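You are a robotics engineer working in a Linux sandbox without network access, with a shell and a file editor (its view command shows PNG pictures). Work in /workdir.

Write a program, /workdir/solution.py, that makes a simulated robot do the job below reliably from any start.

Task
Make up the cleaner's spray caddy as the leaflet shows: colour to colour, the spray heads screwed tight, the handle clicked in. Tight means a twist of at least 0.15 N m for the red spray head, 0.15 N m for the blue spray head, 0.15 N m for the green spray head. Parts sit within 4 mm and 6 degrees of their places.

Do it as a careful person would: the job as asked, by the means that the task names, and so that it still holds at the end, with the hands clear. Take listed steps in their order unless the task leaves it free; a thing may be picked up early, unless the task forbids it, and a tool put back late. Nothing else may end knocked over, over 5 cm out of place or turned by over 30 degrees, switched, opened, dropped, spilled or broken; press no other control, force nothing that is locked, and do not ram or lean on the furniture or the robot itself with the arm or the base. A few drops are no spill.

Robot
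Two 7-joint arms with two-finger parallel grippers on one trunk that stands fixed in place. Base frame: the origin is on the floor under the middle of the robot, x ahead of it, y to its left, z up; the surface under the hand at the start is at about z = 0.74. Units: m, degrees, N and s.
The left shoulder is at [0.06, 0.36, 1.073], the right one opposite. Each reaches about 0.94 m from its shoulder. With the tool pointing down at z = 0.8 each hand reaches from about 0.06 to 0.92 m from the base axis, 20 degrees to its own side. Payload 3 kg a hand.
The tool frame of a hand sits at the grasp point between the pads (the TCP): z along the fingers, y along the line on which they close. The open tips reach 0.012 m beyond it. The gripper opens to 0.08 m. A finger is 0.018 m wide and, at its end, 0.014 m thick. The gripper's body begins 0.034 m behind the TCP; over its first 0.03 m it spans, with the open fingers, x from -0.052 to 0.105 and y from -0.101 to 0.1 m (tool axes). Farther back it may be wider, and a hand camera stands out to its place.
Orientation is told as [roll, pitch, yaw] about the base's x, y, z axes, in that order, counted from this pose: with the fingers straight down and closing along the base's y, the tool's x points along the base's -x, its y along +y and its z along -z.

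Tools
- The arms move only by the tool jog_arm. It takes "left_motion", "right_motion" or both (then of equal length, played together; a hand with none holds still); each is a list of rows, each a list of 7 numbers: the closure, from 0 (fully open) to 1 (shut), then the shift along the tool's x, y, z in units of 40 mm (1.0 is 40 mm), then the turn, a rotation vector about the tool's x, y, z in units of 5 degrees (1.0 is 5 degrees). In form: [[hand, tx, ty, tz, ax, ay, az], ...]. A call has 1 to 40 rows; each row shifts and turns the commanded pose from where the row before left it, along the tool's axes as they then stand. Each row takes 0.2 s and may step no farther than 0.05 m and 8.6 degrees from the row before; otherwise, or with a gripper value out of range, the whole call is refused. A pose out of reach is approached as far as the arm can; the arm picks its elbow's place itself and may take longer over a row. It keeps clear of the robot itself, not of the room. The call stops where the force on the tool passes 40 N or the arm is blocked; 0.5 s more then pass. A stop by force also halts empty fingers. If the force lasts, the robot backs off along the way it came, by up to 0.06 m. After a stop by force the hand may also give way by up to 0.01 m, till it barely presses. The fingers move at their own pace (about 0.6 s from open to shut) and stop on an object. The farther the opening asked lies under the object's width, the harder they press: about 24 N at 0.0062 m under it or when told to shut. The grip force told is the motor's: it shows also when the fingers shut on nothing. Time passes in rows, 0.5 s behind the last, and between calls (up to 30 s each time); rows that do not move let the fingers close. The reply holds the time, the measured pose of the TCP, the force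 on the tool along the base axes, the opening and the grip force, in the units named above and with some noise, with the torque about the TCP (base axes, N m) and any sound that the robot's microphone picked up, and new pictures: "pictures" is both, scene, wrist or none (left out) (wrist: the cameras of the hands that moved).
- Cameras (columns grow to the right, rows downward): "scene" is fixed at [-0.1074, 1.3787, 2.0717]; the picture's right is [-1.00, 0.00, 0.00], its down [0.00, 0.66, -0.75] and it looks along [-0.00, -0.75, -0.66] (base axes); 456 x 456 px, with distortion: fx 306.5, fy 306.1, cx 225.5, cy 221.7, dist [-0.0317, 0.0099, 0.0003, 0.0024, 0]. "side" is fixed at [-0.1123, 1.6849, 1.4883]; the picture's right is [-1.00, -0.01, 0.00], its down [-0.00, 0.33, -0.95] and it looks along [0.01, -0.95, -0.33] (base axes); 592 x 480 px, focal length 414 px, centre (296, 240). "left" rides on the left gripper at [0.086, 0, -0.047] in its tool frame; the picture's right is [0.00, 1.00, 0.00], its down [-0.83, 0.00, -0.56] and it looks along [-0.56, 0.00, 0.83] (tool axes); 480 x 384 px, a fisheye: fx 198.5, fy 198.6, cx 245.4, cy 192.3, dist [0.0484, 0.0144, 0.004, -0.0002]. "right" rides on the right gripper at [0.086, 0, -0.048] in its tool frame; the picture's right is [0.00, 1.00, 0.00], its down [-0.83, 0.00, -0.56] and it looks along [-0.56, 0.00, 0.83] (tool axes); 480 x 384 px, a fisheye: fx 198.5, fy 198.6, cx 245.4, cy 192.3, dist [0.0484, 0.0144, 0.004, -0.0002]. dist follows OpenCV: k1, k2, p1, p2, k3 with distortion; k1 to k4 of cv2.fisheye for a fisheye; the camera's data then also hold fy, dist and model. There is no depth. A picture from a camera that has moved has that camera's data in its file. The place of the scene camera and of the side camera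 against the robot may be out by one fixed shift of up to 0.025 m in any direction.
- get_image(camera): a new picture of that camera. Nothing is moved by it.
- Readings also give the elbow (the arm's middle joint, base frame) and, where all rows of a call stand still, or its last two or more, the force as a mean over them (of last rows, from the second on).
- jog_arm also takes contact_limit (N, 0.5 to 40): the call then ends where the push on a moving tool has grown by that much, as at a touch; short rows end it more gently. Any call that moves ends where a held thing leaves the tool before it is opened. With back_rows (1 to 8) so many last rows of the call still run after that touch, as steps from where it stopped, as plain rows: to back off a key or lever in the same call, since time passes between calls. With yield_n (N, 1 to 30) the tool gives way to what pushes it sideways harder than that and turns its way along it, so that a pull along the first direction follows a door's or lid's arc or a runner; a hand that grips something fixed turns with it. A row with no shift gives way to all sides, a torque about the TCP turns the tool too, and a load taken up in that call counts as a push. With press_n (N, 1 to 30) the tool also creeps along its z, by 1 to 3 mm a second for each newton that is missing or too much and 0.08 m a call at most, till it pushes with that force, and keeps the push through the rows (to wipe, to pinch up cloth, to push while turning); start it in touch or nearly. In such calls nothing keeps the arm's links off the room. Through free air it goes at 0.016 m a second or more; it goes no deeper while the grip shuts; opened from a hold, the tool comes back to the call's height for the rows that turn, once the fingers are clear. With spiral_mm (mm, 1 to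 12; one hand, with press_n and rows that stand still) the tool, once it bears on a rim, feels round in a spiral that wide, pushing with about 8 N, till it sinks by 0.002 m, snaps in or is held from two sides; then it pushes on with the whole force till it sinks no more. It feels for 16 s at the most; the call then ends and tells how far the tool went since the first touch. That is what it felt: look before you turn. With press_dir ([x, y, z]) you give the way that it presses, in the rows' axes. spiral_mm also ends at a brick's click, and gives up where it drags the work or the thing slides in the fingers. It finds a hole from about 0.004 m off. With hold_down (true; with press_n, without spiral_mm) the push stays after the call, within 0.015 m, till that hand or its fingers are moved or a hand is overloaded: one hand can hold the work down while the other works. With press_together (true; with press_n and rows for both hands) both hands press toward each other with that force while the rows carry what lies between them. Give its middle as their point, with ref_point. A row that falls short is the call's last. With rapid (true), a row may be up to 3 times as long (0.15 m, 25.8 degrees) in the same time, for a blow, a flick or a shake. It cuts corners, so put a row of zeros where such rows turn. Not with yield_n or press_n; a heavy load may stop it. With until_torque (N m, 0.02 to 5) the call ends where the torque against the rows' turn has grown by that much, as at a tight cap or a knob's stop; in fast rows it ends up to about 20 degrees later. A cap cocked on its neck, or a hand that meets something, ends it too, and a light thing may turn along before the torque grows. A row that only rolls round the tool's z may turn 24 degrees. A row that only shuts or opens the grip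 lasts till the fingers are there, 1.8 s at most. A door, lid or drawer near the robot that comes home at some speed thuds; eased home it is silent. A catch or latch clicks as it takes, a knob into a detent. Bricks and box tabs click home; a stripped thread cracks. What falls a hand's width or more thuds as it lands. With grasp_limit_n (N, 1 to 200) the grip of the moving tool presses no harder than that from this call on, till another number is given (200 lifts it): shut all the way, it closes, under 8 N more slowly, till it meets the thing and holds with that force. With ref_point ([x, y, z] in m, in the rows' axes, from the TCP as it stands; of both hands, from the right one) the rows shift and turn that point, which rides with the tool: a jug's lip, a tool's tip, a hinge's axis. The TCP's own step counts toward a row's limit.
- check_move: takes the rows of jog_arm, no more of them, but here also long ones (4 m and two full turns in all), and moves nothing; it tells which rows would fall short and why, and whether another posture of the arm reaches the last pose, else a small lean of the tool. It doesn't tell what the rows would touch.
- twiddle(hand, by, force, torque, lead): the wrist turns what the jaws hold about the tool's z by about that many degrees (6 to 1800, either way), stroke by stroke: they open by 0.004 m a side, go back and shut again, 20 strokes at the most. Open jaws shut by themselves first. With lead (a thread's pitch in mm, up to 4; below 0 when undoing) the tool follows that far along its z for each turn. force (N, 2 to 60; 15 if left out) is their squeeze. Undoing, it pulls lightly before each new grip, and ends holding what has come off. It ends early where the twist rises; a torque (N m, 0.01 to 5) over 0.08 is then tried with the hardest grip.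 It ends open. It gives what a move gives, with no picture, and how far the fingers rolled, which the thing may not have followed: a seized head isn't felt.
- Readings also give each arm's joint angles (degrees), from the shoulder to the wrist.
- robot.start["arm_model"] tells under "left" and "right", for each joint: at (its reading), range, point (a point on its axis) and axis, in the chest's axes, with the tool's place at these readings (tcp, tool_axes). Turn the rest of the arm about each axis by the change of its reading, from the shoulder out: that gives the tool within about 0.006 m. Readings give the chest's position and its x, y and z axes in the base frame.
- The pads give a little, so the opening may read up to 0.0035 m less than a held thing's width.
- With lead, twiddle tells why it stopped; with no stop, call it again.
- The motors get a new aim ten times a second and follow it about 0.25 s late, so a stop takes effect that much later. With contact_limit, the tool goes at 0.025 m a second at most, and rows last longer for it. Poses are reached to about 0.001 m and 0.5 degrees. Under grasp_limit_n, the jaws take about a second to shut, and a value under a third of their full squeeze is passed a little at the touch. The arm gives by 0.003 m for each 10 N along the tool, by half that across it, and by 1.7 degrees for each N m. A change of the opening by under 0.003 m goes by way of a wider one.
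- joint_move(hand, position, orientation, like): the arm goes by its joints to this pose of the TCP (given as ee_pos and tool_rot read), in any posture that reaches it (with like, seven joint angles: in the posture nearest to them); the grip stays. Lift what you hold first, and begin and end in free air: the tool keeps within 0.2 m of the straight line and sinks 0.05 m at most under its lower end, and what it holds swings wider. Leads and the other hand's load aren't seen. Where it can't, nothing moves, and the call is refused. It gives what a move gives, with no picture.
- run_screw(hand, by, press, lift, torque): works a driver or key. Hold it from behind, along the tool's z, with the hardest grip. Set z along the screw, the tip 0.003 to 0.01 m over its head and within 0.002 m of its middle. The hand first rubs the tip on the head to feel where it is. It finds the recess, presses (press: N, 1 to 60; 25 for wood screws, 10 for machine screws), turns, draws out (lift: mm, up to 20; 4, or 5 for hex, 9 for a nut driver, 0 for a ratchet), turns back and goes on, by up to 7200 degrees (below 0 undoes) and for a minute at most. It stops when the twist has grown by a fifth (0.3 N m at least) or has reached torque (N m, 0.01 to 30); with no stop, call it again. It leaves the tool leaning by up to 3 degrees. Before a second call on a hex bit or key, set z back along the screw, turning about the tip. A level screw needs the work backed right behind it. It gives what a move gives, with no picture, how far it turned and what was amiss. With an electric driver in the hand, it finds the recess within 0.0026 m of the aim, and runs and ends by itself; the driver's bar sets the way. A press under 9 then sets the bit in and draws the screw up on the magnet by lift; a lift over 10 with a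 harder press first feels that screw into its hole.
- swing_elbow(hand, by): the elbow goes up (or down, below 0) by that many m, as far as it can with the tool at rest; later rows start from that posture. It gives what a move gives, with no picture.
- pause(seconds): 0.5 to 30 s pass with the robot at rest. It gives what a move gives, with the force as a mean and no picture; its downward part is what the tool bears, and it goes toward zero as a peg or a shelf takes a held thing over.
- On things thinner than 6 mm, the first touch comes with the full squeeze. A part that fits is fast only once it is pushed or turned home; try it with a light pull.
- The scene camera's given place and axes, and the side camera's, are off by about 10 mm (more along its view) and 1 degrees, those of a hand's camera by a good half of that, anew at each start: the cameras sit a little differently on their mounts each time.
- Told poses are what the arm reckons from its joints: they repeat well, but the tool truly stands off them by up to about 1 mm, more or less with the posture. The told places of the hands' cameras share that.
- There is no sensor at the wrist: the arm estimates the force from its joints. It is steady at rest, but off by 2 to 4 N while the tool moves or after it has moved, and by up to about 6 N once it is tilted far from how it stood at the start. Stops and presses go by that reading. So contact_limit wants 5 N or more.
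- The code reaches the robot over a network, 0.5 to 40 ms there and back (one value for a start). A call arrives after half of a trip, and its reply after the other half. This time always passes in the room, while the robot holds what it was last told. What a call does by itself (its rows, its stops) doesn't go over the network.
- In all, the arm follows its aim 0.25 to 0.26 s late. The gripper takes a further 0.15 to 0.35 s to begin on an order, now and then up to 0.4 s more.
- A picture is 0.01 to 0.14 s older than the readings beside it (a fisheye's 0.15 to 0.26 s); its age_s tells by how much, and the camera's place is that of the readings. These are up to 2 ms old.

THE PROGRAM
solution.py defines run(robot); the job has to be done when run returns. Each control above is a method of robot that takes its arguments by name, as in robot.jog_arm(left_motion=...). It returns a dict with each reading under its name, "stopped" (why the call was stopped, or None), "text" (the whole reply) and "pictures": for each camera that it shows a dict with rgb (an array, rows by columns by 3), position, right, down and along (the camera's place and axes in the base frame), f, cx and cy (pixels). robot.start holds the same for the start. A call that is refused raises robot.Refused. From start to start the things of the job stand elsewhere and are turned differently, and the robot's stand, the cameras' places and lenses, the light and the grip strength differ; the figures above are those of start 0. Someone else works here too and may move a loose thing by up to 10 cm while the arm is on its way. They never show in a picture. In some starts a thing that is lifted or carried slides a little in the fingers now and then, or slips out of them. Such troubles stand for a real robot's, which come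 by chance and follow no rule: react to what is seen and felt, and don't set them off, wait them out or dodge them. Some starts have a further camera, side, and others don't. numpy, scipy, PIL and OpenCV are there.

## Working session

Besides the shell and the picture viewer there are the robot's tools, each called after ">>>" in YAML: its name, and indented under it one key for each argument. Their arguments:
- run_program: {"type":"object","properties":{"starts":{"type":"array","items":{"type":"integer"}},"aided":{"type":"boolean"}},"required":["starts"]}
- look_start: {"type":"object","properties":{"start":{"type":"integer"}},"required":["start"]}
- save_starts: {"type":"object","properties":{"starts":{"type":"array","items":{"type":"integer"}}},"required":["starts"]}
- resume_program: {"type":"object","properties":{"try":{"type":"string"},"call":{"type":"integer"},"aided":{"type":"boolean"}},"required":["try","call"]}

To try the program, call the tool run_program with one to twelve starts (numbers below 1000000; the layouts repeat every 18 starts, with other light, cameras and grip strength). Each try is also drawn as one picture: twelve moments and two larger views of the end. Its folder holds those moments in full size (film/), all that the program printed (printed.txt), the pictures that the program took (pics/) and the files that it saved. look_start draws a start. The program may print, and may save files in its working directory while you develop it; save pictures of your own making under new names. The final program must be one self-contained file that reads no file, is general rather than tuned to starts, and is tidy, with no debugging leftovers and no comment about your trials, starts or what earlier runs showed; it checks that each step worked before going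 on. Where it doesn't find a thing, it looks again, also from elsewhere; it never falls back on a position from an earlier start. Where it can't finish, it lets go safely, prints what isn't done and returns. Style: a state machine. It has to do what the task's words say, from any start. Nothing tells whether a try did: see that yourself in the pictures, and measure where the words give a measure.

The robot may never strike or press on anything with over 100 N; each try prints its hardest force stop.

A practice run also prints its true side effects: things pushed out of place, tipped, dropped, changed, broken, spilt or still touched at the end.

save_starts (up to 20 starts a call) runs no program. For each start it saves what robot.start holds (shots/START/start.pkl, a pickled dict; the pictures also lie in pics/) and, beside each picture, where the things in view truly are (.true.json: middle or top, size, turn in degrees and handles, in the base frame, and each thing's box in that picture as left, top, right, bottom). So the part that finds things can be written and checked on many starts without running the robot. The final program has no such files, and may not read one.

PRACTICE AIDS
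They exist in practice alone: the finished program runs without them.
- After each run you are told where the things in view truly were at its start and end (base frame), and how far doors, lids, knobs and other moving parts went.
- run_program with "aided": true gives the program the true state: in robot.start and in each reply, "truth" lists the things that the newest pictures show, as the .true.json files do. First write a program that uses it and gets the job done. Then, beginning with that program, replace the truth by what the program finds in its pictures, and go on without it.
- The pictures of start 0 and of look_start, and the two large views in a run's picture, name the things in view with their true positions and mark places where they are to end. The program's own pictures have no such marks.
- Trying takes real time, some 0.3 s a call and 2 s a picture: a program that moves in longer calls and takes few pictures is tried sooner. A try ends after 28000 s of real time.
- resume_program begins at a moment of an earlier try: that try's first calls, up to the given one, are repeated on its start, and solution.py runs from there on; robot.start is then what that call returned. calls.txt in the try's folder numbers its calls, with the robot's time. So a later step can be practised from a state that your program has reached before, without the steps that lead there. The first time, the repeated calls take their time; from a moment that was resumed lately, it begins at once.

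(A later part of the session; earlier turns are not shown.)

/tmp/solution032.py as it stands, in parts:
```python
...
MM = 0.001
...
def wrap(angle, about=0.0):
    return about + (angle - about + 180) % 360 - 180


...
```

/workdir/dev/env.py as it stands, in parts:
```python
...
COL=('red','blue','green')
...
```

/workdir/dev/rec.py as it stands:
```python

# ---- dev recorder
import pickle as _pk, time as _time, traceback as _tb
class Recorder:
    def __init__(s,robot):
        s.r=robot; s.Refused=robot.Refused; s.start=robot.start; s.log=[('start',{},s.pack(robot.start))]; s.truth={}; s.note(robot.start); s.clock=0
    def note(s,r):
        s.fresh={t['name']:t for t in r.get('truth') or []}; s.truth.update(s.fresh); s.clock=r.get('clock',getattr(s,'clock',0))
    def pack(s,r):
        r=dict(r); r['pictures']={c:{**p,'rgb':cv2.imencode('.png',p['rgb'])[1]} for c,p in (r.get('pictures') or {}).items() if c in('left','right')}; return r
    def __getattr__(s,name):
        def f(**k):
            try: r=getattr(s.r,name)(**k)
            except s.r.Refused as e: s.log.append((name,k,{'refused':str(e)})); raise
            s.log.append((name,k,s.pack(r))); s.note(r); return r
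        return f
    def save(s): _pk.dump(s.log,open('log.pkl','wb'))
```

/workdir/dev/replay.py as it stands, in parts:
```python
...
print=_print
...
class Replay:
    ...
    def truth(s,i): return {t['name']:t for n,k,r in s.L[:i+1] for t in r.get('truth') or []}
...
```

```bash
cd /workdir/dev; cat > m7.py <<'E'
"""true turn of the head against the bottle, and the moment, at the end of the last strokes"""
from replay import *
out=[]
for d in sorted(glob.glob('/workdir/runs/02[89]_start*')+glob.glob('/workdir/runs/031_start*')):
    run=d.split('/')[-1]; R=Replay(run); ks=sorted(R.S,key=lambda k:(k[0],k[1]!='choose')); a0={}
    for k,k2 in zip(ks,ks[1:]):
        if k[1]!='screw': continue
        s=R.S[k]; n=s['part']-6; c=COL[n]; rel=lambda i:(lambda T:T[c+' spray head']['yaw']-T[c+' label bottle']['yaw'])(R.truth(i))
        if s['parts'][6+n]['turned']==0: a0[n]=rel(k[0])
        t=R.S[k2]['parts'][6+n]['turned']
        if t<700: continue
        ii=[i for i in range(k[0]+1,k2[0]+1) if 'until_torque' in R.L[i][1]]
        if not ii: continue
        i=ii[0]; side='left' if 'left_motion' in R.L[i][1] else 'right'; st=bool(R.L[i][2]['stopped']); e=i+st
        nx=[q for q in range(k2[0],len(R.L)) if R.L[q][0]=='get_image'][:12][-1] if R.S[k2]['parts'][6+n]['fastened'] else k2[0]
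        out.append((int(run[:3]),720+wrap(a0[n]-rel(nx)),t,st,R.L[e][2][side+'_moment'][2]-R.L[e+1][2][side+'_moment'][2],R.L[e][2][side+'_gripper_width']/MM,R.L[e][2][side+'_grip_force']))
O=np.array(out)
for new in (0,1):
    P=O[(O[:,0]>28)==new]; print('new' if new else 'old')
    for a in np.unique(P[:,1]):
        Q=P[P[:,1]==a]; print(a,len(Q),'hand',Q[:,2].mean().round(1),'stop',Q[:,3].mean().round(1),'M',np.percentile(Q[:,4],(0,50,100)),'width',np.percentile(Q[:,5],(0,50,100)))
E
python3 m7.py
```

```text
old
699.0 2 hand 700.4 stop 0.0 M [-0.07 -0.05 -0.02] width [23.5 23.5 23.5]
702.0 1 hand 702.1 stop 0.0 M [-0.03 -0.03 -0.03] width [23.5 23.5 23.5]
703.0 2 hand 704.0 stop 0.0 M [-0.06 -0.05 -0.04] width [23.6 23.6 23.6]
704.0 6 hand 705.6 stop 0.0 M [-0.07  0.01  0.03] width [23.4 23.5 23.6]
705.0 8 hand 706.0 stop 0.0 M [-0.07 -0.01  0.05] width [23.4  23.55 23.6 ]
706.0 6 hand 706.2 stop 0.0 M [-0.12 -0.02  0.08] width [23.5 23.5 23.6]
707.0 8 hand 706.2 stop 0.0 M [-0.1   0.02  0.1 ] width [23.5  23.55 23.6 ]
730.0 1 hand 731.5 stop 1.0 M [0.31 0.31 0.31] width [23.6 23.6 23.6]
732.0 2 hand 733.3 stop 1.0 M [0.36 0.38 0.39] width [23.5  23.55 23.6 ]
733.0 7 hand 735.4 stop 1.0 M [0.26 0.35 0.5 ] width [23.4 23.5 23.5]
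734.0 11 hand 735.7 stop 1.0 M [0.38 0.47 0.55] width [23.4 23.5 23.6]
735.0 7 hand 737.2 stop 1.0 M [0.44 0.55 0.6 ] width [23.4 23.6 23.6]
736.0 3 hand 737.3 stop 1.0 M [0.39 0.51 0.56] width [23.5 23.5 23.6]
737.0 1 hand 737.8 stop 1.0 M [0.7 0.7 0.7] width [23.5 23.5 23.5]
738.0 1 hand 739.1 stop 1.0 M [0.23 0.23 0.23] width [23.5 23.5 23.5]
739.0 1 hand 741.4 stop 1.0 M [0.6 0.6 0.6] width [23.5 23.5 23.5]
new
700.0 1 hand 700.3 stop 0.0 M [0.02 0.02 0.02] width [23.7 23.7 23.7]
702.0 1 hand 702.8 stop 0.0 M [0.06 0.06 0.06] width [23.7 23.7 23.7]
703.0 3 hand 704.9 stop 0.0 M [0.   0.03 0.05] width [23.5 23.5 23.8]
704.0 11 hand 706.0 stop 0.0 M [-0.06 -0.01  0.1 ] width [23.4 23.6 23.7]
705.0 16 hand 706.0 stop 0.0 M [-0.13  0.    0.09] width [23.4  23.55 23.7 ]
706.0 31 hand 706.0 stop 0.0 M [-0.1   0.    0.15] width [23.4 23.6 23.8]
707.0 5 hand 706.1 stop 0.0 M [-0.08 -0.06  0.13] width [23.5 23.6 23.6]
730.0 1 hand 732.7 stop 1.0 M [0.25 0.25 0.25] width [23.7 23.7 23.7]
732.0 2 hand 733.8 stop 1.0 M [0.33 0.34 0.35] width [23.4 23.5 23.6]
733.0 10 hand 735.7 stop 1.0 M [0.28 0.38 0.51] width [23.5 23.6 23.7]
734.0 22 hand 736.2 stop 1.0 M [0.31 0.46 0.6 ] width [23.4 23.6 23.8]
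735.0 18 hand 737.3 stop 1.0 M [0.33 0.49 0.63] width [23.4 23.6 23.8]
736.0 13 hand 738.1 stop 1.0 M [0.45 0.54 0.69] width [23.5 23.6 23.8]
737.0 3 hand 738.8 stop 1.0 M [0.57 0.59 0.6 ] width [23.4 23.5 23.6]
738.0 2 hand 740.4 stop 1.0 M [0.68 0.68 0.69] width [23.6  23.65 23.7 ]
```

```bash
cd /workdir; md5sum solution.py
```

```text
0fa47e99df84a727be807c246ab01bb9  solution.py
```

>>> run_program:
  starts: [112,113,114,115,116,117,118,119,120,121,122,123]

```text
start 112: the program ran to its end; ended at 1091 s after 531 calls; force stops 0; side effects: none; picture: runs/034_start112/film.png
truly, at the start (base frame, m): spray caddy middle [0.591, -0.014, 0.761], turned -89.0 degrees; red label bottle middle [0.48, 0.187, 0.806], turned 174.0 degrees; red refill middle [0.673, -0.225, 0.803], turned -90.0 degrees; blue label bottle middle [0.461, 0.087, 0.806], turned -22.0 degrees; blue refill middle [0.543, -0.225, 0.803], turned -90.0 degrees; green label bottle middle [0.642, 0.208, 0.806], turned -128.0 degrees; green refill middle [0.608, -0.225, 0.803], turned -90.0 degrees; keyboard brush middle [0.738, -0.225, 0.81], turned -90.0 degrees; small yellow squeegee middle [0.75, -0.31, 0.801], turned 0.0 degrees; red spray head middle [0.725, 0.061, 0.769], turned 180.0 degrees; blue spray head middle [0.839, 0.31, 0.769], turned 94.0 degrees; green spray head middle [0.733, 0.146, 0.769], turned 88.0 degrees; black carrying handle middle [0.595, -0.31, 0.817], turned 0.0 degrees; leaflet middle [0.915, -0.013, 0.873], turned -88.0 degrees; yellow network insert middle [0.695, 0.44, 0.755], turned -90.0 degrees; thumb nut middle [0.635, 0.44, 0.748], turned 90.0 degrees
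truly, at the end (base frame, m): spray caddy middle [0.591, -0.014, 0.761], turned -89.0 degrees; red label bottle middle [0.549, 0.096, 0.812], turned 89.0 degrees; red refill middle [0.549, 0.096, 0.837], turned -67.0 degrees; blue label bottle middle [0.55, -0.014, 0.812], turned 89.0 degrees; blue refill middle [0.55, -0.015, 0.837], turned -15.0 degrees; green label bottle middle [0.552, -0.124, 0.812], turned 179.0 degrees; green refill middle [0.552, -0.123, 0.837], turned -3.0 degrees; keyboard brush middle [0.647, 0.098, 0.811], turned -165.0 degrees; small yellow squeegee middle [0.65, -0.113, 0.802], turned 91.0 degrees; red spray head middle [0.535, 0.096, 0.894], turned -91.0 degrees; blue spray head middle [0.537, -0.014, 0.894], turned -90.0 degrees; green spray head middle [0.538, -0.124, 0.894], turned -91.0 degrees; black carrying handle middle [0.614, -0.013, 0.824], turned 91.0 degrees; white charger middle [0.59, 0.52, 0.775], turned 0.0 degrees; thumb nut middle [0.575, 0.44, 0.748], turned 90.0 degrees; black charger middle [0.665, 0.52, 0.78], turned 0.0 degrees
The red bottle is in.
The blue bottle is in.
The green bottle is in.
The red refill is in.
The blue refill is in.
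The green refill is in.
The red spray head is in.
The red spray head is tight: 0.45 N m after 739 degrees.
PICK: the blue spray head is no longer where it was
The blue spray head is in.
The blue spray head is tight: 0.42 N m after 737 degrees.
The green spray head is in.
The green spray head is tight: 0.72 N m after 740 degrees.
The handle is in.
The handle has clicked in.
The squeegee is in.
The brush is in.
The caddy is made up.

start 113: the program ran to its end; ended at 1270 s after 615 calls; force stops 0; side effects: none; picture: runs/034_start113/film.png
truly, at the start (base frame, m): spray caddy middle [0.514, -0.016, 0.761], turned -101.0 degrees; red label bottle middle [0.737, 0.049, 0.806], turned -31.0 degrees; red refill middle [0.672, -0.225, 0.803], turned -90.0 degrees; blue label bottle middle [0.685, 0.18, 0.806], turned -116.0 degrees; blue refill middle [0.542, -0.225, 0.803], turned -90.0 degrees; green label bottle middle [0.433, 0.233, 0.806], turned 153.0 degrees; green refill middle [0.608, -0.225, 0.803], turned -90.0 degrees; keyboard brush middle [0.737, -0.225, 0.81], turned -90.0 degrees; small yellow squeegee middle [0.75, -0.31, 0.801], turned 0.0 degrees; red spray head middle [0.554, 0.209, 0.769], turned 154.0 degrees; blue spray head middle [0.614, 0.369, 0.755], turned -84.0 degrees; green spray head middle [0.909, 0.233, 0.769], turned 76.0 degrees; black carrying handle middle [0.595, -0.31, 0.817], turned 0.0 degrees; thumb nut middle [0.575, 0.44, 0.748], turned 90.0 degrees; thumb nut middle [0.636, 0.442, 0.748], turned 95.0 degrees; yellow network insert middle [0.695, 0.44, 0.755], turned -90.0 degrees
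truly, at the end (base frame, m): spray caddy middle [0.514, -0.015, 0.761], turned -101.0 degrees; red label bottle middle [0.494, 0.1, 0.812], turned -102.0 degrees; red refill middle [0.494, 0.101, 0.837], turned 32.0 degrees; blue label bottle middle [0.474, -0.008, 0.812], turned 168.0 degrees; blue refill middle [0.473, -0.008, 0.837], turned -116.0 degrees; green label bottle middle [0.453, -0.116, 0.812], turned 168.0 degrees; green refill middle [0.453, -0.117, 0.837], turned 73.0 degrees; keyboard brush middle [0.59, 0.083, 0.811], turned -95.0 degrees; small yellow squeegee middle [0.551, -0.125, 0.802], turned 79.0 degrees; red spray head middle [0.481, 0.103, 0.894], turned -100.0 degrees; blue spray head middle [0.46, -0.005, 0.894], turned -100.0 degrees; green spray head middle [0.44, -0.114, 0.894], turned -99.0 degrees; black carrying handle middle [0.537, -0.02, 0.824], turned 79.0 degrees; white charger middle [0.59, 0.52, 0.775], turned 0.0 degrees; thumb nut middle [0.575, 0.44, 0.748], turned 90.0 degrees; black charger middle [0.665, 0.52, 0.78], turned 0.0 degrees
The red bottle is in.
The blue bottle is in.
The green bottle is in.
The red refill is in.
The blue refill is in.
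The green refill is in.
PUT_IN: the red spray head has slipped out of the fingers
The red spray head is in.
The red spray head is tight: 0.40 N m after 736 degrees.
The blue spray head is in.
The blue spray head is tight: 0.51 N m after 737 degrees.
The green spray head is in.
The green spray head is tight: 0.34 N m after 735 degrees.
The handle is in.
The handle has clicked in.
The squeegee is in.
The brush is in.
The caddy is made up.

start 114: the program ran to its end; ended at 1236 s after 601 calls; force stops 0; side effects: none; picture: runs/034_start114/film.png
truly, at the start (base frame, m): spray caddy middle [0.72, -0.029, 0.761], turned -85.0 degrees; red label bottle middle [0.554, 0.0, 0.806], turned 24.0 degrees; red refill middle [0.773, -0.225, 0.803], turned -90.0 degrees; blue label bottle middle [0.843, 0.234, 0.806], turned 37.0 degrees; blue refill middle [0.643, -0.225, 0.803], turned -90.0 degrees; green label bottle middle [0.64, 0.206, 0.806], turned -135.0 degrees; green refill middle [0.708, -0.225, 0.803], turned -90.0 degrees; keyboard brush middle [0.838, -0.225, 0.81], turned -90.0 degrees; small yellow squeegee middle [0.85, -0.31, 0.801], turned 0.0 degrees; red spray head middle [0.71, 0.392, 0.755], turned 93.0 degrees; blue spray head middle [0.47, 0.262, 0.769], turned -16.0 degrees; green spray head middle [0.749, 0.202, 0.769], turned -47.0 degrees; black carrying handle middle [0.695, -0.31, 0.817], turned 0.0 degrees; thumb nut middle [0.675, 0.441, 0.748], turned 92.0 degrees; thumb nut middle [0.735, 0.44, 0.748], turned 90.0 degrees; white charger middle [0.69, 0.52, 0.775], turned 0.0 degrees
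truly, at the end (base frame, m): spray caddy middle [0.676, -0.028, 0.761], turned -85.0 degrees; red label bottle middle [0.625, 0.078, 0.812], turned -86.0 degrees; red refill middle [0.626, 0.078, 0.837], turned -145.0 degrees; blue label bottle middle [0.635, -0.031, 0.812], turned 94.0 degrees; blue refill middle [0.634, -0.032, 0.837], turned -47.0 degrees; green label bottle middle [0.645, -0.141, 0.812], turned -176.0 degrees; green refill middle [0.645, -0.14, 0.837], turned 4.0 degrees; keyboard brush middle [0.723, 0.088, 0.811], turned -68.0 degrees; small yellow squeegee middle [0.743, -0.122, 0.802], turned 95.0 degrees; red spray head middle [0.611, 0.077, 0.894], turned -84.0 degrees; blue spray head middle [0.621, -0.033, 0.894], turned -83.0 degrees; green spray head middle [0.632, -0.142, 0.894], turned -85.0 degrees; black carrying handle middle [0.699, -0.025, 0.824], turned 96.0 degrees
The red bottle is in.
The blue bottle is in.
The green bottle is in.
The red refill is in.
The blue refill is in.
The green refill is in.
The red spray head is in.
The red spray head is tight: 0.58 N m after 739 degrees.
The blue spray head is in.
The blue spray head is tight: 0.42 N m after 735 degrees.
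The green spray head is in.
The green spray head is tight: 0.46 N m after 737 degrees.
PICK: the handle has slipped out of the fingers
The handle is in.
The handle has clicked in.
The squeegee is in.
The brush is in.
The caddy is made up.

start 115: the program ran to its end; ended at 1150 s after 589 calls; force stops 0; side effects: none; picture: runs/034_start115/film.png
truly, at the start (base frame, m): spray caddy middle [0.503, -0.049, 0.761], turned 148.0 degrees; red label bottle middle [0.388, 0.287, 0.806], turned 63.0 degrees; red refill middle [0.723, -0.225, 0.803], turned -90.0 degrees; blue label bottle middle [0.606, 0.193, 0.806], turned 83.0 degrees; blue refill middle [0.593, -0.225, 0.803], turned -90.0 degrees; green label bottle middle [0.413, 0.153, 0.806], turned -141.0 degrees; green refill middle [0.658, -0.225, 0.803], turned -90.0 degrees; keyboard brush middle [0.788, -0.225, 0.81], turned -90.0 degrees; small yellow squeegee middle [0.8, -0.31, 0.801], turned 0.0 degrees; red spray head middle [0.786, 0.163, 0.769], turned -87.0 degrees; blue spray head middle [0.775, 0.061, 0.769], turned 176.0 degrees; green spray head middle [0.842, 0.237, 0.769], turned 91.0 degrees; black carrying handle middle [0.645, -0.31, 0.817], turned 0.0 degrees; thumb nut middle [0.625, 0.44, 0.748], turned 90.0 degrees; thumb nut middle [0.685, 0.44, 0.748], turned 90.0 degrees; white charger middle [0.64, 0.52, 0.775], turned 0.0 degrees
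truly, at the end (base frame, m): spray caddy middle [0.503, -0.049, 0.761], turned 148.0 degrees; red label bottle middle [0.618, -0.073, 0.812], turned -34.0 degrees; red refill middle [0.619, -0.073, 0.837], turned -8.0 degrees; blue label bottle middle [0.525, -0.014, 0.812], turned 56.0 degrees; blue refill middle [0.525, -0.015, 0.837], turned 152.0 degrees; green label bottle middle [0.432, 0.045, 0.812], turned -124.0 degrees; green refill middle [0.433, 0.045, 0.837], turned -39.0 degrees; keyboard brush middle [0.566, -0.155, 0.811], turned 3.0 degrees; small yellow squeegee middle [0.388, -0.044, 0.802], turned -32.0 degrees; red spray head middle [0.625, -0.061, 0.894], turned 151.0 degrees; blue spray head middle [0.532, -0.003, 0.894], turned 147.0 degrees; green spray head middle [0.44, 0.056, 0.894], turned 147.0 degrees; black carrying handle middle [0.491, -0.068, 0.824], turned -32.0 degrees
The red bottle is in.
The blue bottle is in.
The green bottle is in.
The red refill is in.
The blue refill is in.
The green refill is in.
The red spray head is in.
The red spray head is tight: 0.40 N m after 734 degrees.
PICK: the blue spray head is no longer where it was
The blue spray head is in.
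The blue spray head is tight: 0.51 N m after 737 degrees.
The green spray head is in.
The green spray head is tight: 0.50 N m after 738 degrees.
The handle is in.
The handle has clicked in.
The squeegee is in.
The brush is in.
The caddy is made up.

start 116: the program ran to its end; ended at 1104 s after 541 calls; force stops 0; side effects: none; picture: runs/034_start116/film.png
truly, at the start (base frame, m): spray caddy middle [0.7, -0.082, 0.761], turned -92.0 degrees; red label bottle middle [0.848, -0.1, 0.806], turned -98.0 degrees; red refill middle [0.773, -0.325, 0.803], turned -90.0 degrees; blue label bottle middle [0.84, -0.189, 0.806], turned 26.0 degrees; blue refill middle [0.643, -0.325, 0.803], turned -90.0 degrees; green label bottle middle [0.765, 0.136, 0.806], turned -165.0 degrees; green refill middle [0.708, -0.325, 0.803], turned -90.0 degrees; keyboard brush middle [0.838, -0.325, 0.81], turned -90.0 degrees; small yellow squeegee middle [0.85, -0.41, 0.801], turned 0.0 degrees; red spray head middle [0.555, 0.058, 0.769], turned 133.0 degrees; blue spray head middle [0.86, 0.113, 0.769], turned 160.0 degrees; green spray head middle [0.574, 0.145, 0.769], turned 93.0 degrees; black carrying handle middle [0.695, -0.41, 0.817], turned 0.0 degrees; thumb nut middle [0.675, 0.34, 0.748], turned 90.0 degrees; thumb nut middle [0.735, 0.34, 0.748], turned 90.0 degrees
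truly, at the end (base frame, m): spray caddy middle [0.7, -0.082, 0.761], turned -92.0 degrees; red label bottle middle [0.663, 0.029, 0.812], turned -93.0 degrees; red refill middle [0.662, 0.028, 0.837], turned 9.0 degrees; blue label bottle middle [0.659, -0.081, 0.812], turned 87.0 degrees; blue refill middle [0.66, -0.081, 0.837], turned 178.0 degrees; green label bottle middle [0.656, -0.191, 0.812], turned -93.0 degrees; green refill middle [0.656, -0.19, 0.837], turned 39.0 degrees; keyboard brush middle [0.761, 0.026, 0.811], turned -75.0 degrees; small yellow squeegee middle [0.754, -0.185, 0.802], turned 88.0 degrees; red spray head middle [0.649, 0.028, 0.894], turned -88.0 degrees; blue spray head middle [0.645, -0.081, 0.894], turned -92.0 degrees; green spray head middle [0.642, -0.19, 0.894], turned -95.0 degrees; black carrying handle middle [0.723, -0.083, 0.824], turned 88.0 degrees
The red bottle is in.
The blue bottle is in.
The green bottle is in.
The red refill is in.
The blue refill is in.
The green refill is in.
PICK: the red spray head is no longer where it was
The red spray head is in.
The red spray head is tight: 0.43 N m after 733 degrees.
The blue spray head is in.
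The blue spray head is tight: 0.57 N m after 736 degrees.
The green spray head is in.
The green spray head is tight: 0.64 N m after 740 degrees.
The handle is in.
The handle has clicked in.
The squeegee is in.
The brush is in.
The caddy is made up.

start 117: the program ran to its end; ended at 1230 s after 602 calls; force stops 0; side effects: none; picture: runs/034_start117/film.png
truly, at the start (base frame, m): spray caddy middle [0.481, -0.149, 0.761], turned -175.0 degrees; red label bottle middle [0.511, 0.074, 0.806], turned 40.0 degrees; red refill middle [0.722, -0.275, 0.803], turned -90.0 degrees; blue label bottle middle [0.665, 0.121, 0.806], turned 130.0 degrees; blue refill middle [0.592, -0.275, 0.803], turned -90.0 degrees; green label bottle middle [0.695, -0.032, 0.806], turned -73.0 degrees; green refill middle [0.658, -0.275, 0.803], turned -90.0 degrees; keyboard brush middle [0.788, -0.275, 0.81], turned -90.0 degrees; small yellow squeegee middle [0.8, -0.36, 0.801], turned 0.0 degrees; red spray head middle [0.652, 0.243, 0.777], turned -54.0 degrees; blue spray head middle [0.482, 0.202, 0.769], turned 118.0 degrees; green spray head middle [0.744, 0.237, 0.777], turned 24.0 degrees; black carrying handle middle [0.645, -0.36, 0.817], turned 0.0 degrees; thumb nut middle [0.625, 0.39, 0.748], turned 90.0 degrees; thumb nut middle [0.685, 0.39, 0.748], turned 90.0 degrees
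truly, at the end (base frame, m): spray caddy middle [0.481, -0.149, 0.761], turned -175.0 degrees; red label bottle middle [0.587, -0.099, 0.812], turned 93.0 degrees; red refill middle [0.587, -0.099, 0.837], turned -33.0 degrees; blue label bottle middle [0.477, -0.108, 0.812], turned -177.0 degrees; blue refill middle [0.478, -0.108, 0.837], turned 134.0 degrees; green label bottle middle [0.368, -0.117, 0.812], turned 93.0 degrees; green refill middle [0.368, -0.117, 0.837], turned -10.0 degrees; keyboard brush middle [0.595, -0.197, 0.811], turned 137.0 degrees; small yellow squeegee middle [0.386, -0.214, 0.802], turned -175.0 degrees; red spray head middle [0.586, -0.085, 0.894], turned -176.0 degrees; blue spray head middle [0.476, -0.094, 0.894], turned -176.0 degrees; green spray head middle [0.367, -0.103, 0.894], turned -176.0 degrees; black carrying handle middle [0.482, -0.172, 0.824], turned 5.0 degrees; white charger middle [0.64, 0.47, 0.775], turned 0.0 degrees
PUT_IN: the red bottle has slipped out of the fingers
The red bottle is in.
The blue bottle is in.
The green bottle is in.
The red refill is in.
The blue refill is in.
The green refill is in.
The red spray head is in.
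The red spray head is tight: 0.50 N m after 737 degrees.
The blue spray head is in.
The blue spray head is tight: 0.58 N m after 738 degrees.
The green spray head is in.
The green spray head is tight: 0.38 N m after 736 degrees.
The handle is in.
The handle has clicked in.
The squeegee is in.
The brush is in.
The caddy is made up.

start 118: the program ran to its end; ended at 1207 s after 588 calls; force stops 0; side effects: none; picture: runs/034_start118/film.png
truly, at the start (base frame, m): spray caddy middle [0.625, -0.024, 0.761], turned 177.0 degrees; red label bottle middle [0.686, 0.119, 0.806], turned 46.0 degrees; red refill middle [0.723, -0.175, 0.803], turned -90.0 degrees; blue label bottle middle [0.85, 0.437, 0.806], turned 4.0 degrees; blue refill middle [0.593, -0.175, 0.803], turned -90.0 degrees; green label bottle middle [0.519, 0.26, 0.806], turned -131.0 degrees; green refill middle [0.658, -0.175, 0.803], turned -90.0 degrees; keyboard brush middle [0.788, -0.175, 0.81], turned -90.0 degrees; small yellow squeegee middle [0.8, -0.26, 0.801], turned 0.0 degrees; red spray head middle [0.514, 0.143, 0.769], turned -106.0 degrees; blue spray head middle [0.776, 0.215, 0.769], turned 45.0 degrees; green spray head middle [0.641, 0.411, 0.769], turned -49.0 degrees; black carrying handle middle [0.645, -0.26, 0.817], turned 0.0 degrees; thumb nut middle [0.625, 0.49, 0.748], turned 90.0 degrees; thumb nut middle [0.685, 0.49, 0.748], turned 90.0 degrees
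truly, at the end (base frame, m): spray caddy middle [0.625, -0.024, 0.761], turned 177.0 degrees; red label bottle middle [0.737, 0.01, 0.812], turned 175.0 degrees; red refill middle [0.738, 0.009, 0.837], turned 48.0 degrees; blue label bottle middle [0.627, 0.017, 0.812], turned -5.0 degrees; blue refill middle [0.627, 0.017, 0.837], turned 85.0 degrees; green label bottle middle [0.517, 0.023, 0.812], turned 175.0 degrees; green refill middle [0.517, 0.023, 0.837], turned -101.0 degrees; keyboard brush middle [0.732, -0.088, 0.811], turned 96.0 degrees; small yellow squeegee middle [0.522, -0.075, 0.802], turned -3.0 degrees; red spray head middle [0.738, 0.024, 0.894], turned 176.0 degrees; blue spray head middle [0.628, 0.03, 0.894], turned 176.0 degrees; green spray head middle [0.518, 0.037, 0.894], turned 177.0 degrees; black carrying handle middle [0.623, -0.047, 0.824], turned -3.0 degrees; white charger middle [0.64, 0.57, 0.775], turned 0.0 degrees; thumb nut middle [0.625, 0.49, 0.748], turned 90.0 degrees
The red bottle is in.
The blue bottle is in.
The green bottle is in.
The red refill is in.
The blue refill is in.
The green refill is in.
The red spray head is in.
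The red spray head is tight: 0.49 N m after 737 degrees.
PICK: the blue spray head is no longer where it was
The blue spray head is in.
The blue spray head is tight: 0.49 N m after 737 degrees.
The green spray head is in.
The green spray head is tight: 0.40 N m after 736 degrees.
The handle is in.
The handle has clicked in.
The squeegee is in.
The brush is in.
The caddy is made up.

start 119: the program ran to its end; ended at 1567 s after 756 calls; force stops 0; side effects: none; picture: runs/034_start119/film.png
truly, at the start (base frame, m): spray caddy middle [0.575, 0.04, 0.761], turned -165.0 degrees; red label bottle middle [0.813, 0.105, 0.806], turned 89.0 degrees; red refill middle [0.723, -0.225, 0.803], turned -90.0 degrees; blue label bottle middle [0.671, 0.233, 0.806], turned 17.0 degrees; blue refill middle [0.593, -0.225, 0.803], turned -90.0 degrees; green label bottle middle [0.475, 0.205, 0.806], turned 107.0 degrees; green refill middle [0.658, -0.225, 0.803], turned -90.0 degrees; keyboard brush middle [0.788, -0.225, 0.81], turned -90.0 degrees; small yellow squeegee middle [0.8, -0.31, 0.801], turned 0.0 degrees; red spray head middle [0.834, 0.389, 0.769], turned -71.0 degrees; blue spray head middle [0.79, 0.231, 0.755], turned 110.0 degrees; green spray head middle [0.934, 0.269, 0.769], turned -4.0 degrees; black carrying handle middle [0.645, -0.31, 0.817], turned 0.0 degrees; thumb nut middle [0.625, 0.44, 0.748], turned 90.0 degrees; thumb nut middle [0.685, 0.44, 0.748], turned 90.0 degrees; white charger middle [0.64, 0.52, 0.775], turned 0.0 degrees
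truly, at the end (base frame, m): spray caddy middle [0.575, 0.04, 0.761], turned -165.0 degrees; red label bottle middle [0.671, 0.108, 0.812], turned 103.0 degrees; blue label bottle middle [0.565, 0.08, 0.812], turned 103.0 degrees; blue refill middle [0.564, 0.079, 0.837], turned 37.0 degrees; green label bottle middle [0.458, 0.052, 0.812], turned -167.0 degrees; green refill middle [0.459, 0.052, 0.837], turned -20.0 degrees; keyboard brush middle [0.696, 0.014, 0.811], turned 111.0 degrees; small yellow squeegee middle [0.493, -0.041, 0.802], turned 15.0 degrees; red spray head middle [0.667, 0.121, 0.894], turned -164.0 degrees; blue spray head middle [0.561, 0.093, 0.894], turned -164.0 degrees; green spray head middle [0.455, 0.065, 0.894], turned -165.0 degrees; black carrying handle middle [0.581, 0.018, 0.824], turned 15.0 degrees; white charger middle [0.64, 0.52, 0.775], turned 0.0 degrees; thumb nut middle [0.625, 0.44, 0.748], turned 90.0 degrees
The red bottle is in.
The blue bottle is in.
The green bottle is in.
The red refill is in.
The blue refill is in.
The green refill is in.
PUT_IN: the red spray head has slipped out of the fingers
PUT_IN: the red spray head has slipped out of the fingers
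The red spray head is in.
The red spray head is tight: 0.37 N m after 735 degrees.
The blue spray head is in.
The blue spray head is tight: 0.42 N m after 735 degrees.
The green spray head is in.
The green spray head is tight: 0.40 N m after 737 degrees.
The handle is in.
The handle has clicked in.
The squeegee is in.
The brush is in.
The caddy is made up.

start 120: the program ran to its end; ended at 1235 s after 585 calls; force stops 0; side effects: none; picture: runs/034_start120/film.png
truly, at the start (base frame, m): spray caddy middle [0.602, -0.111, 0.761], turned -4.0 degrees; red label bottle middle [0.446, 0.038, 0.806], turned -23.0 degrees; red refill middle [0.773, -0.275, 0.803], turned -90.0 degrees; blue label bottle middle [0.845, 0.163, 0.806], turned 156.0 degrees; blue refill middle [0.643, -0.275, 0.803], turned -90.0 degrees; green label bottle middle [0.695, 0.042, 0.806], turned -45.0 degrees; green refill middle [0.708, -0.275, 0.803], turned -90.0 degrees; keyboard brush middle [0.838, -0.275, 0.81], turned -90.0 degrees; small yellow squeegee middle [0.85, -0.36, 0.801], turned 0.0 degrees; red spray head middle [0.643, 0.173, 0.769], turned 123.0 degrees; blue spray head middle [0.745, 0.347, 0.755], turned -86.0 degrees; green spray head middle [0.895, 0.34, 0.755], turned 49.0 degrees; black carrying handle middle [0.695, -0.36, 0.817], turned 0.0 degrees; thumb nut middle [0.675, 0.39, 0.748], turned 90.0 degrees; thumb nut middle [0.733, 0.393, 0.748], turned 89.0 degrees; white charger middle [0.69, 0.47, 0.775], turned 0.0 degrees
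truly, at the end (base frame, m): spray caddy middle [0.602, -0.111, 0.761], turned -4.0 degrees; red label bottle middle [0.49, -0.145, 0.812], turned -95.0 degrees; red refill middle [0.49, -0.145, 0.837], turned -126.0 degrees; blue label bottle middle [0.599, -0.152, 0.812], turned 175.0 degrees; blue refill middle [0.6, -0.153, 0.837], turned 143.0 degrees; green label bottle middle [0.709, -0.16, 0.812], turned -5.0 degrees; green refill middle [0.709, -0.16, 0.837], turned 85.0 degrees; keyboard brush middle [0.496, -0.047, 0.811], turned -114.0 degrees; small yellow squeegee middle [0.706, -0.061, 0.802], turned 176.0 degrees; red spray head middle [0.489, -0.158, 0.894], turned -4.0 degrees; blue spray head middle [0.598, -0.166, 0.894], turned -4.0 degrees; green spray head middle [0.708, -0.173, 0.894], turned -4.0 degrees; black carrying handle middle [0.604, -0.088, 0.824], turned -4.0 degrees
The red bottle is in.
The blue bottle is in.
The green bottle is in.
The red refill is in.
The blue refill is in.
The green refill is in.
The red spray head is in.
The red spray head is tight: 0.71 N m after 737 degrees.
The blue spray head is in.
The blue spray head is tight: 0.31 N m after 737 degrees.
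PICK: no grasp brings the green spray head to its place
The green spray head is in.
The green spray head is tight: 0.40 N m after 737 degrees.
The handle is in.
The handle has clicked in.
The squeegee is in.
The brush is in.
The caddy is made up.

start 121: the program ran to its end; ended at 1248 s after 642 calls; force stops 0; side effects: none; picture: runs/034_start121/film.png
truly, at the start (base frame, m): spray caddy middle [0.613, -0.14, 0.761], turned -93.0 degrees; red label bottle middle [0.762, -0.189, 0.806], turned 135.0 degrees; red refill middle [0.673, -0.375, 0.803], turned -90.0 degrees; blue label bottle middle [0.442, -0.022, 0.806], turned 147.0 degrees; blue refill middle [0.543, -0.375, 0.803], turned -90.0 degrees; green label bottle middle [0.476, -0.127, 0.806], turned -147.0 degrees; green refill middle [0.608, -0.375, 0.803], turned -90.0 degrees; keyboard brush middle [0.738, -0.375, 0.81], turned -90.0 degrees; small yellow squeegee middle [0.75, -0.46, 0.801], turned 0.0 degrees; red spray head middle [0.432, 0.211, 0.769], turned 63.0 degrees; blue spray head middle [0.797, 0.203, 0.769], turned 69.0 degrees; green spray head middle [0.41, 0.09, 0.769], turned -24.0 degrees; black carrying handle middle [0.595, -0.46, 0.817], turned 0.0 degrees; thumb nut middle [0.575, 0.29, 0.748], turned 90.0 degrees; thumb nut middle [0.635, 0.29, 0.748], turned 90.0 degrees; white charger middle [0.59, 0.37, 0.775], turned 0.0 degrees
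truly, at the end (base frame, m): spray caddy middle [0.613, -0.14, 0.761], turned -93.0 degrees; red label bottle middle [0.578, -0.028, 0.812], turned -4.0 degrees; red refill middle [0.577, -0.028, 0.837], turned 2.0 degrees; blue label bottle middle [0.572, -0.138, 0.812], turned 176.0 degrees; blue refill middle [0.573, -0.137, 0.837], turned 72.0 degrees; green label bottle middle [0.567, -0.247, 0.812], turned -94.0 degrees; green refill middle [0.567, -0.247, 0.837], turned -39.0 degrees; keyboard brush middle [0.676, -0.033, 0.811], turned -101.0 degrees; small yellow squeegee middle [0.665, -0.242, 0.802], turned 88.0 degrees; red spray head middle [0.564, -0.027, 0.894], turned -93.0 degrees; blue spray head middle [0.559, -0.137, 0.894], turned -94.0 degrees; green spray head middle [0.553, -0.246, 0.894], turned -94.0 degrees; black carrying handle middle [0.636, -0.141, 0.824], turned 87.0 degrees; white charger middle [0.59, 0.37, 0.775], turned 0.0 degrees; socket trough middle [0.58, 0.62, 0.766], turned -90.0 degrees
The red bottle is in.
The blue bottle is in.
The green bottle is in.
The red refill is in.
The blue refill is in.
The green refill is in.
The red spray head is in.
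The red spray head is tight: 0.45 N m after 737 degrees.
PICK: the blue spray head is no longer where it was
The blue spray head is in.
The blue spray head is tight: 0.60 N m after 738 degrees.
PUT_IN: the green spray head does not go in
The green spray head is in.
The green spray head is tight: 0.64 N m after 737 degrees.
The handle is in.
The handle has clicked in.
The squeegee is in.
The brush is in.
The caddy is made up.

start 122: the program ran to its end; ended at 1277 s after 633 calls; force stops 0; side effects: none; picture: runs/034_start122/film.png
truly, at the start (base frame, m): spray caddy middle [0.62, -0.093, 0.761], turned -180.0 degrees; red label bottle middle [0.431, 0.208, 0.806], turned 135.0 degrees; red refill middle [0.722, -0.225, 0.803], turned -90.0 degrees; blue label bottle middle [0.795, 0.212, 0.806], turned -25.0 degrees; blue refill middle [0.592, -0.225, 0.803], turned -90.0 degrees; green label bottle middle [0.639, 0.17, 0.806], turned 18.0 degrees; green refill middle [0.658, -0.225, 0.803], turned -90.0 degrees; keyboard brush middle [0.787, -0.225, 0.81], turned -90.0 degrees; small yellow squeegee middle [0.8, -0.31, 0.801], turned 0.0 degrees; red spray head middle [0.774, 0.392, 0.755], turned 99.0 degrees; blue spray head middle [0.74, 0.066, 0.769], turned 134.0 degrees; green spray head middle [0.867, 0.384, 0.769], turned -81.0 degrees; black carrying handle middle [0.645, -0.31, 0.817], turned 0.0 degrees; thumb nut middle [0.625, 0.44, 0.748], turned 90.0 degrees; thumb nut middle [0.685, 0.44, 0.748], turned 90.0 degrees; yellow network insert middle [0.746, 0.441, 0.755], turned -91.0 degrees
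truly, at the end (base frame, m): spray caddy middle [0.62, -0.093, 0.761], turned 180.0 degrees; red label bottle middle [0.73, -0.052, 0.812], turned 88.0 degrees; red refill middle [0.73, -0.052, 0.837], turned -41.0 degrees; blue label bottle middle [0.62, -0.052, 0.812], turned -1.0 degrees; blue refill middle [0.62, -0.053, 0.837], turned 46.0 degrees; green label bottle middle [0.51, -0.052, 0.812], turned -2.0 degrees; keyboard brush middle [0.729, -0.151, 0.811], turned -103.0 degrees; small yellow squeegee middle [0.52, -0.15, 0.802], turned 0.0 degrees; red spray head middle [0.73, -0.039, 0.894], turned -180.0 degrees; blue spray head middle [0.62, -0.039, 0.894], turned -180.0 degrees; green spray head middle [0.51, -0.039, 0.894], turned 180.0 degrees; black carrying handle middle [0.62, -0.116, 0.824], turned 0.0 degrees; white charger middle [0.64, 0.52, 0.775], turned 0.0 degrees; thumb nut middle [0.625, 0.44, 0.748], turned 90.0 degrees
The red bottle is in.
The blue bottle is in.
The green bottle is in.
The red refill is in.
The blue refill is in.
The green refill is in.
The red spray head is in.
The red spray head is tight: 0.43 N m after 737 degrees.
The blue spray head is in.
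The blue spray head is tight: 0.42 N m after 738 degrees.
PUT_IN: the green spray head has slipped out of the fingers
The green spray head is in.
The green spray head is tight: 0.52 N m after 737 degrees.
The handle is in.
The handle has clicked in.
The squeegee is in.
The brush is in.
The caddy is made up.

start 123: the program ran to its end; ended at 1198 s after 626 calls; force stops 0; side effects: none; picture: runs/034_start123/film.png
truly, at the start (base frame, m): spray caddy middle [0.796, -0.107, 0.761], turned 104.0 degrees; red label bottle middle [0.613, 0.132, 0.806], turned -152.0 degrees; red refill middle [0.772, -0.325, 0.803], turned -90.0 degrees; blue label bottle middle [0.792, 0.143, 0.806], turned -111.0 degrees; blue refill middle [0.642, -0.325, 0.803], turned -90.0 degrees; green label bottle middle [0.571, -0.012, 0.806], turned 156.0 degrees; green refill middle [0.708, -0.325, 0.803], turned -90.0 degrees; keyboard brush middle [0.838, -0.325, 0.81], turned -90.0 degrees; small yellow squeegee middle [0.85, -0.41, 0.801], turned 0.0 degrees; red spray head middle [0.578, 0.219, 0.769], turned 106.0 degrees; blue spray head middle [0.791, 0.283, 0.769], turned -89.0 degrees; green spray head middle [0.923, 0.158, 0.769], turned 86.0 degrees; black carrying handle middle [0.695, -0.41, 0.817], turned 0.0 degrees; thumb nut middle [0.675, 0.34, 0.748], turned 90.0 degrees; white charger middle [0.69, 0.42, 0.775], turned 0.0 degrees; thumb nut middle [0.735, 0.34, 0.748], turned 90.0 degrees
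truly, at the end (base frame, m): spray caddy middle [0.721, -0.087, 0.761], turned 104.0 degrees; red label bottle middle [0.788, -0.183, 0.812], turned 103.0 degrees; red refill middle [0.787, -0.183, 0.837], turned -93.0 degrees; blue label bottle middle [0.761, -0.076, 0.812], turned -77.0 degrees; blue refill middle [0.762, -0.076, 0.837], turned 163.0 degrees; green label bottle middle [0.734, 0.03, 0.812], turned 103.0 degrees; green refill middle [0.734, 0.03, 0.837], turned -4.0 degrees; keyboard brush middle [0.693, -0.207, 0.811], turned -150.0 degrees; small yellow squeegee middle [0.641, -0.004, 0.802], turned -76.0 degrees; red spray head middle [0.802, -0.18, 0.894], turned 102.0 degrees; blue spray head middle [0.774, -0.073, 0.894], turned 105.0 degrees; green spray head middle [0.747, 0.034, 0.894], turned 104.0 degrees; black carrying handle middle [0.699, -0.092, 0.824], turned 104.0 degrees
The red bottle is in.
The blue bottle is in.
The green bottle is in.
The red refill is in.
The blue refill is in.
The green refill is in.
PICK: the red spray head is no longer where it was
The red spray head is in.
The red spray head is tight: 0.56 N m after 738 degrees.
The blue spray head is in.
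The blue spray head is tight: 0.39 N m after 736 degrees.
The green spray head is in.
The green spray head is tight: 0.34 N m after 737 degrees.
The handle is in.
The handle has clicked in.
The squeegee is in.
The brush is in.
The caddy is made up.
```

```bash
cd /workdir && md5sum solution.py && python3 -m py_compile solution.py && wc -l solution.py
```

```text
0fa47e99df84a727be807c246ab01bb9  solution.py
2198 solution.py
```

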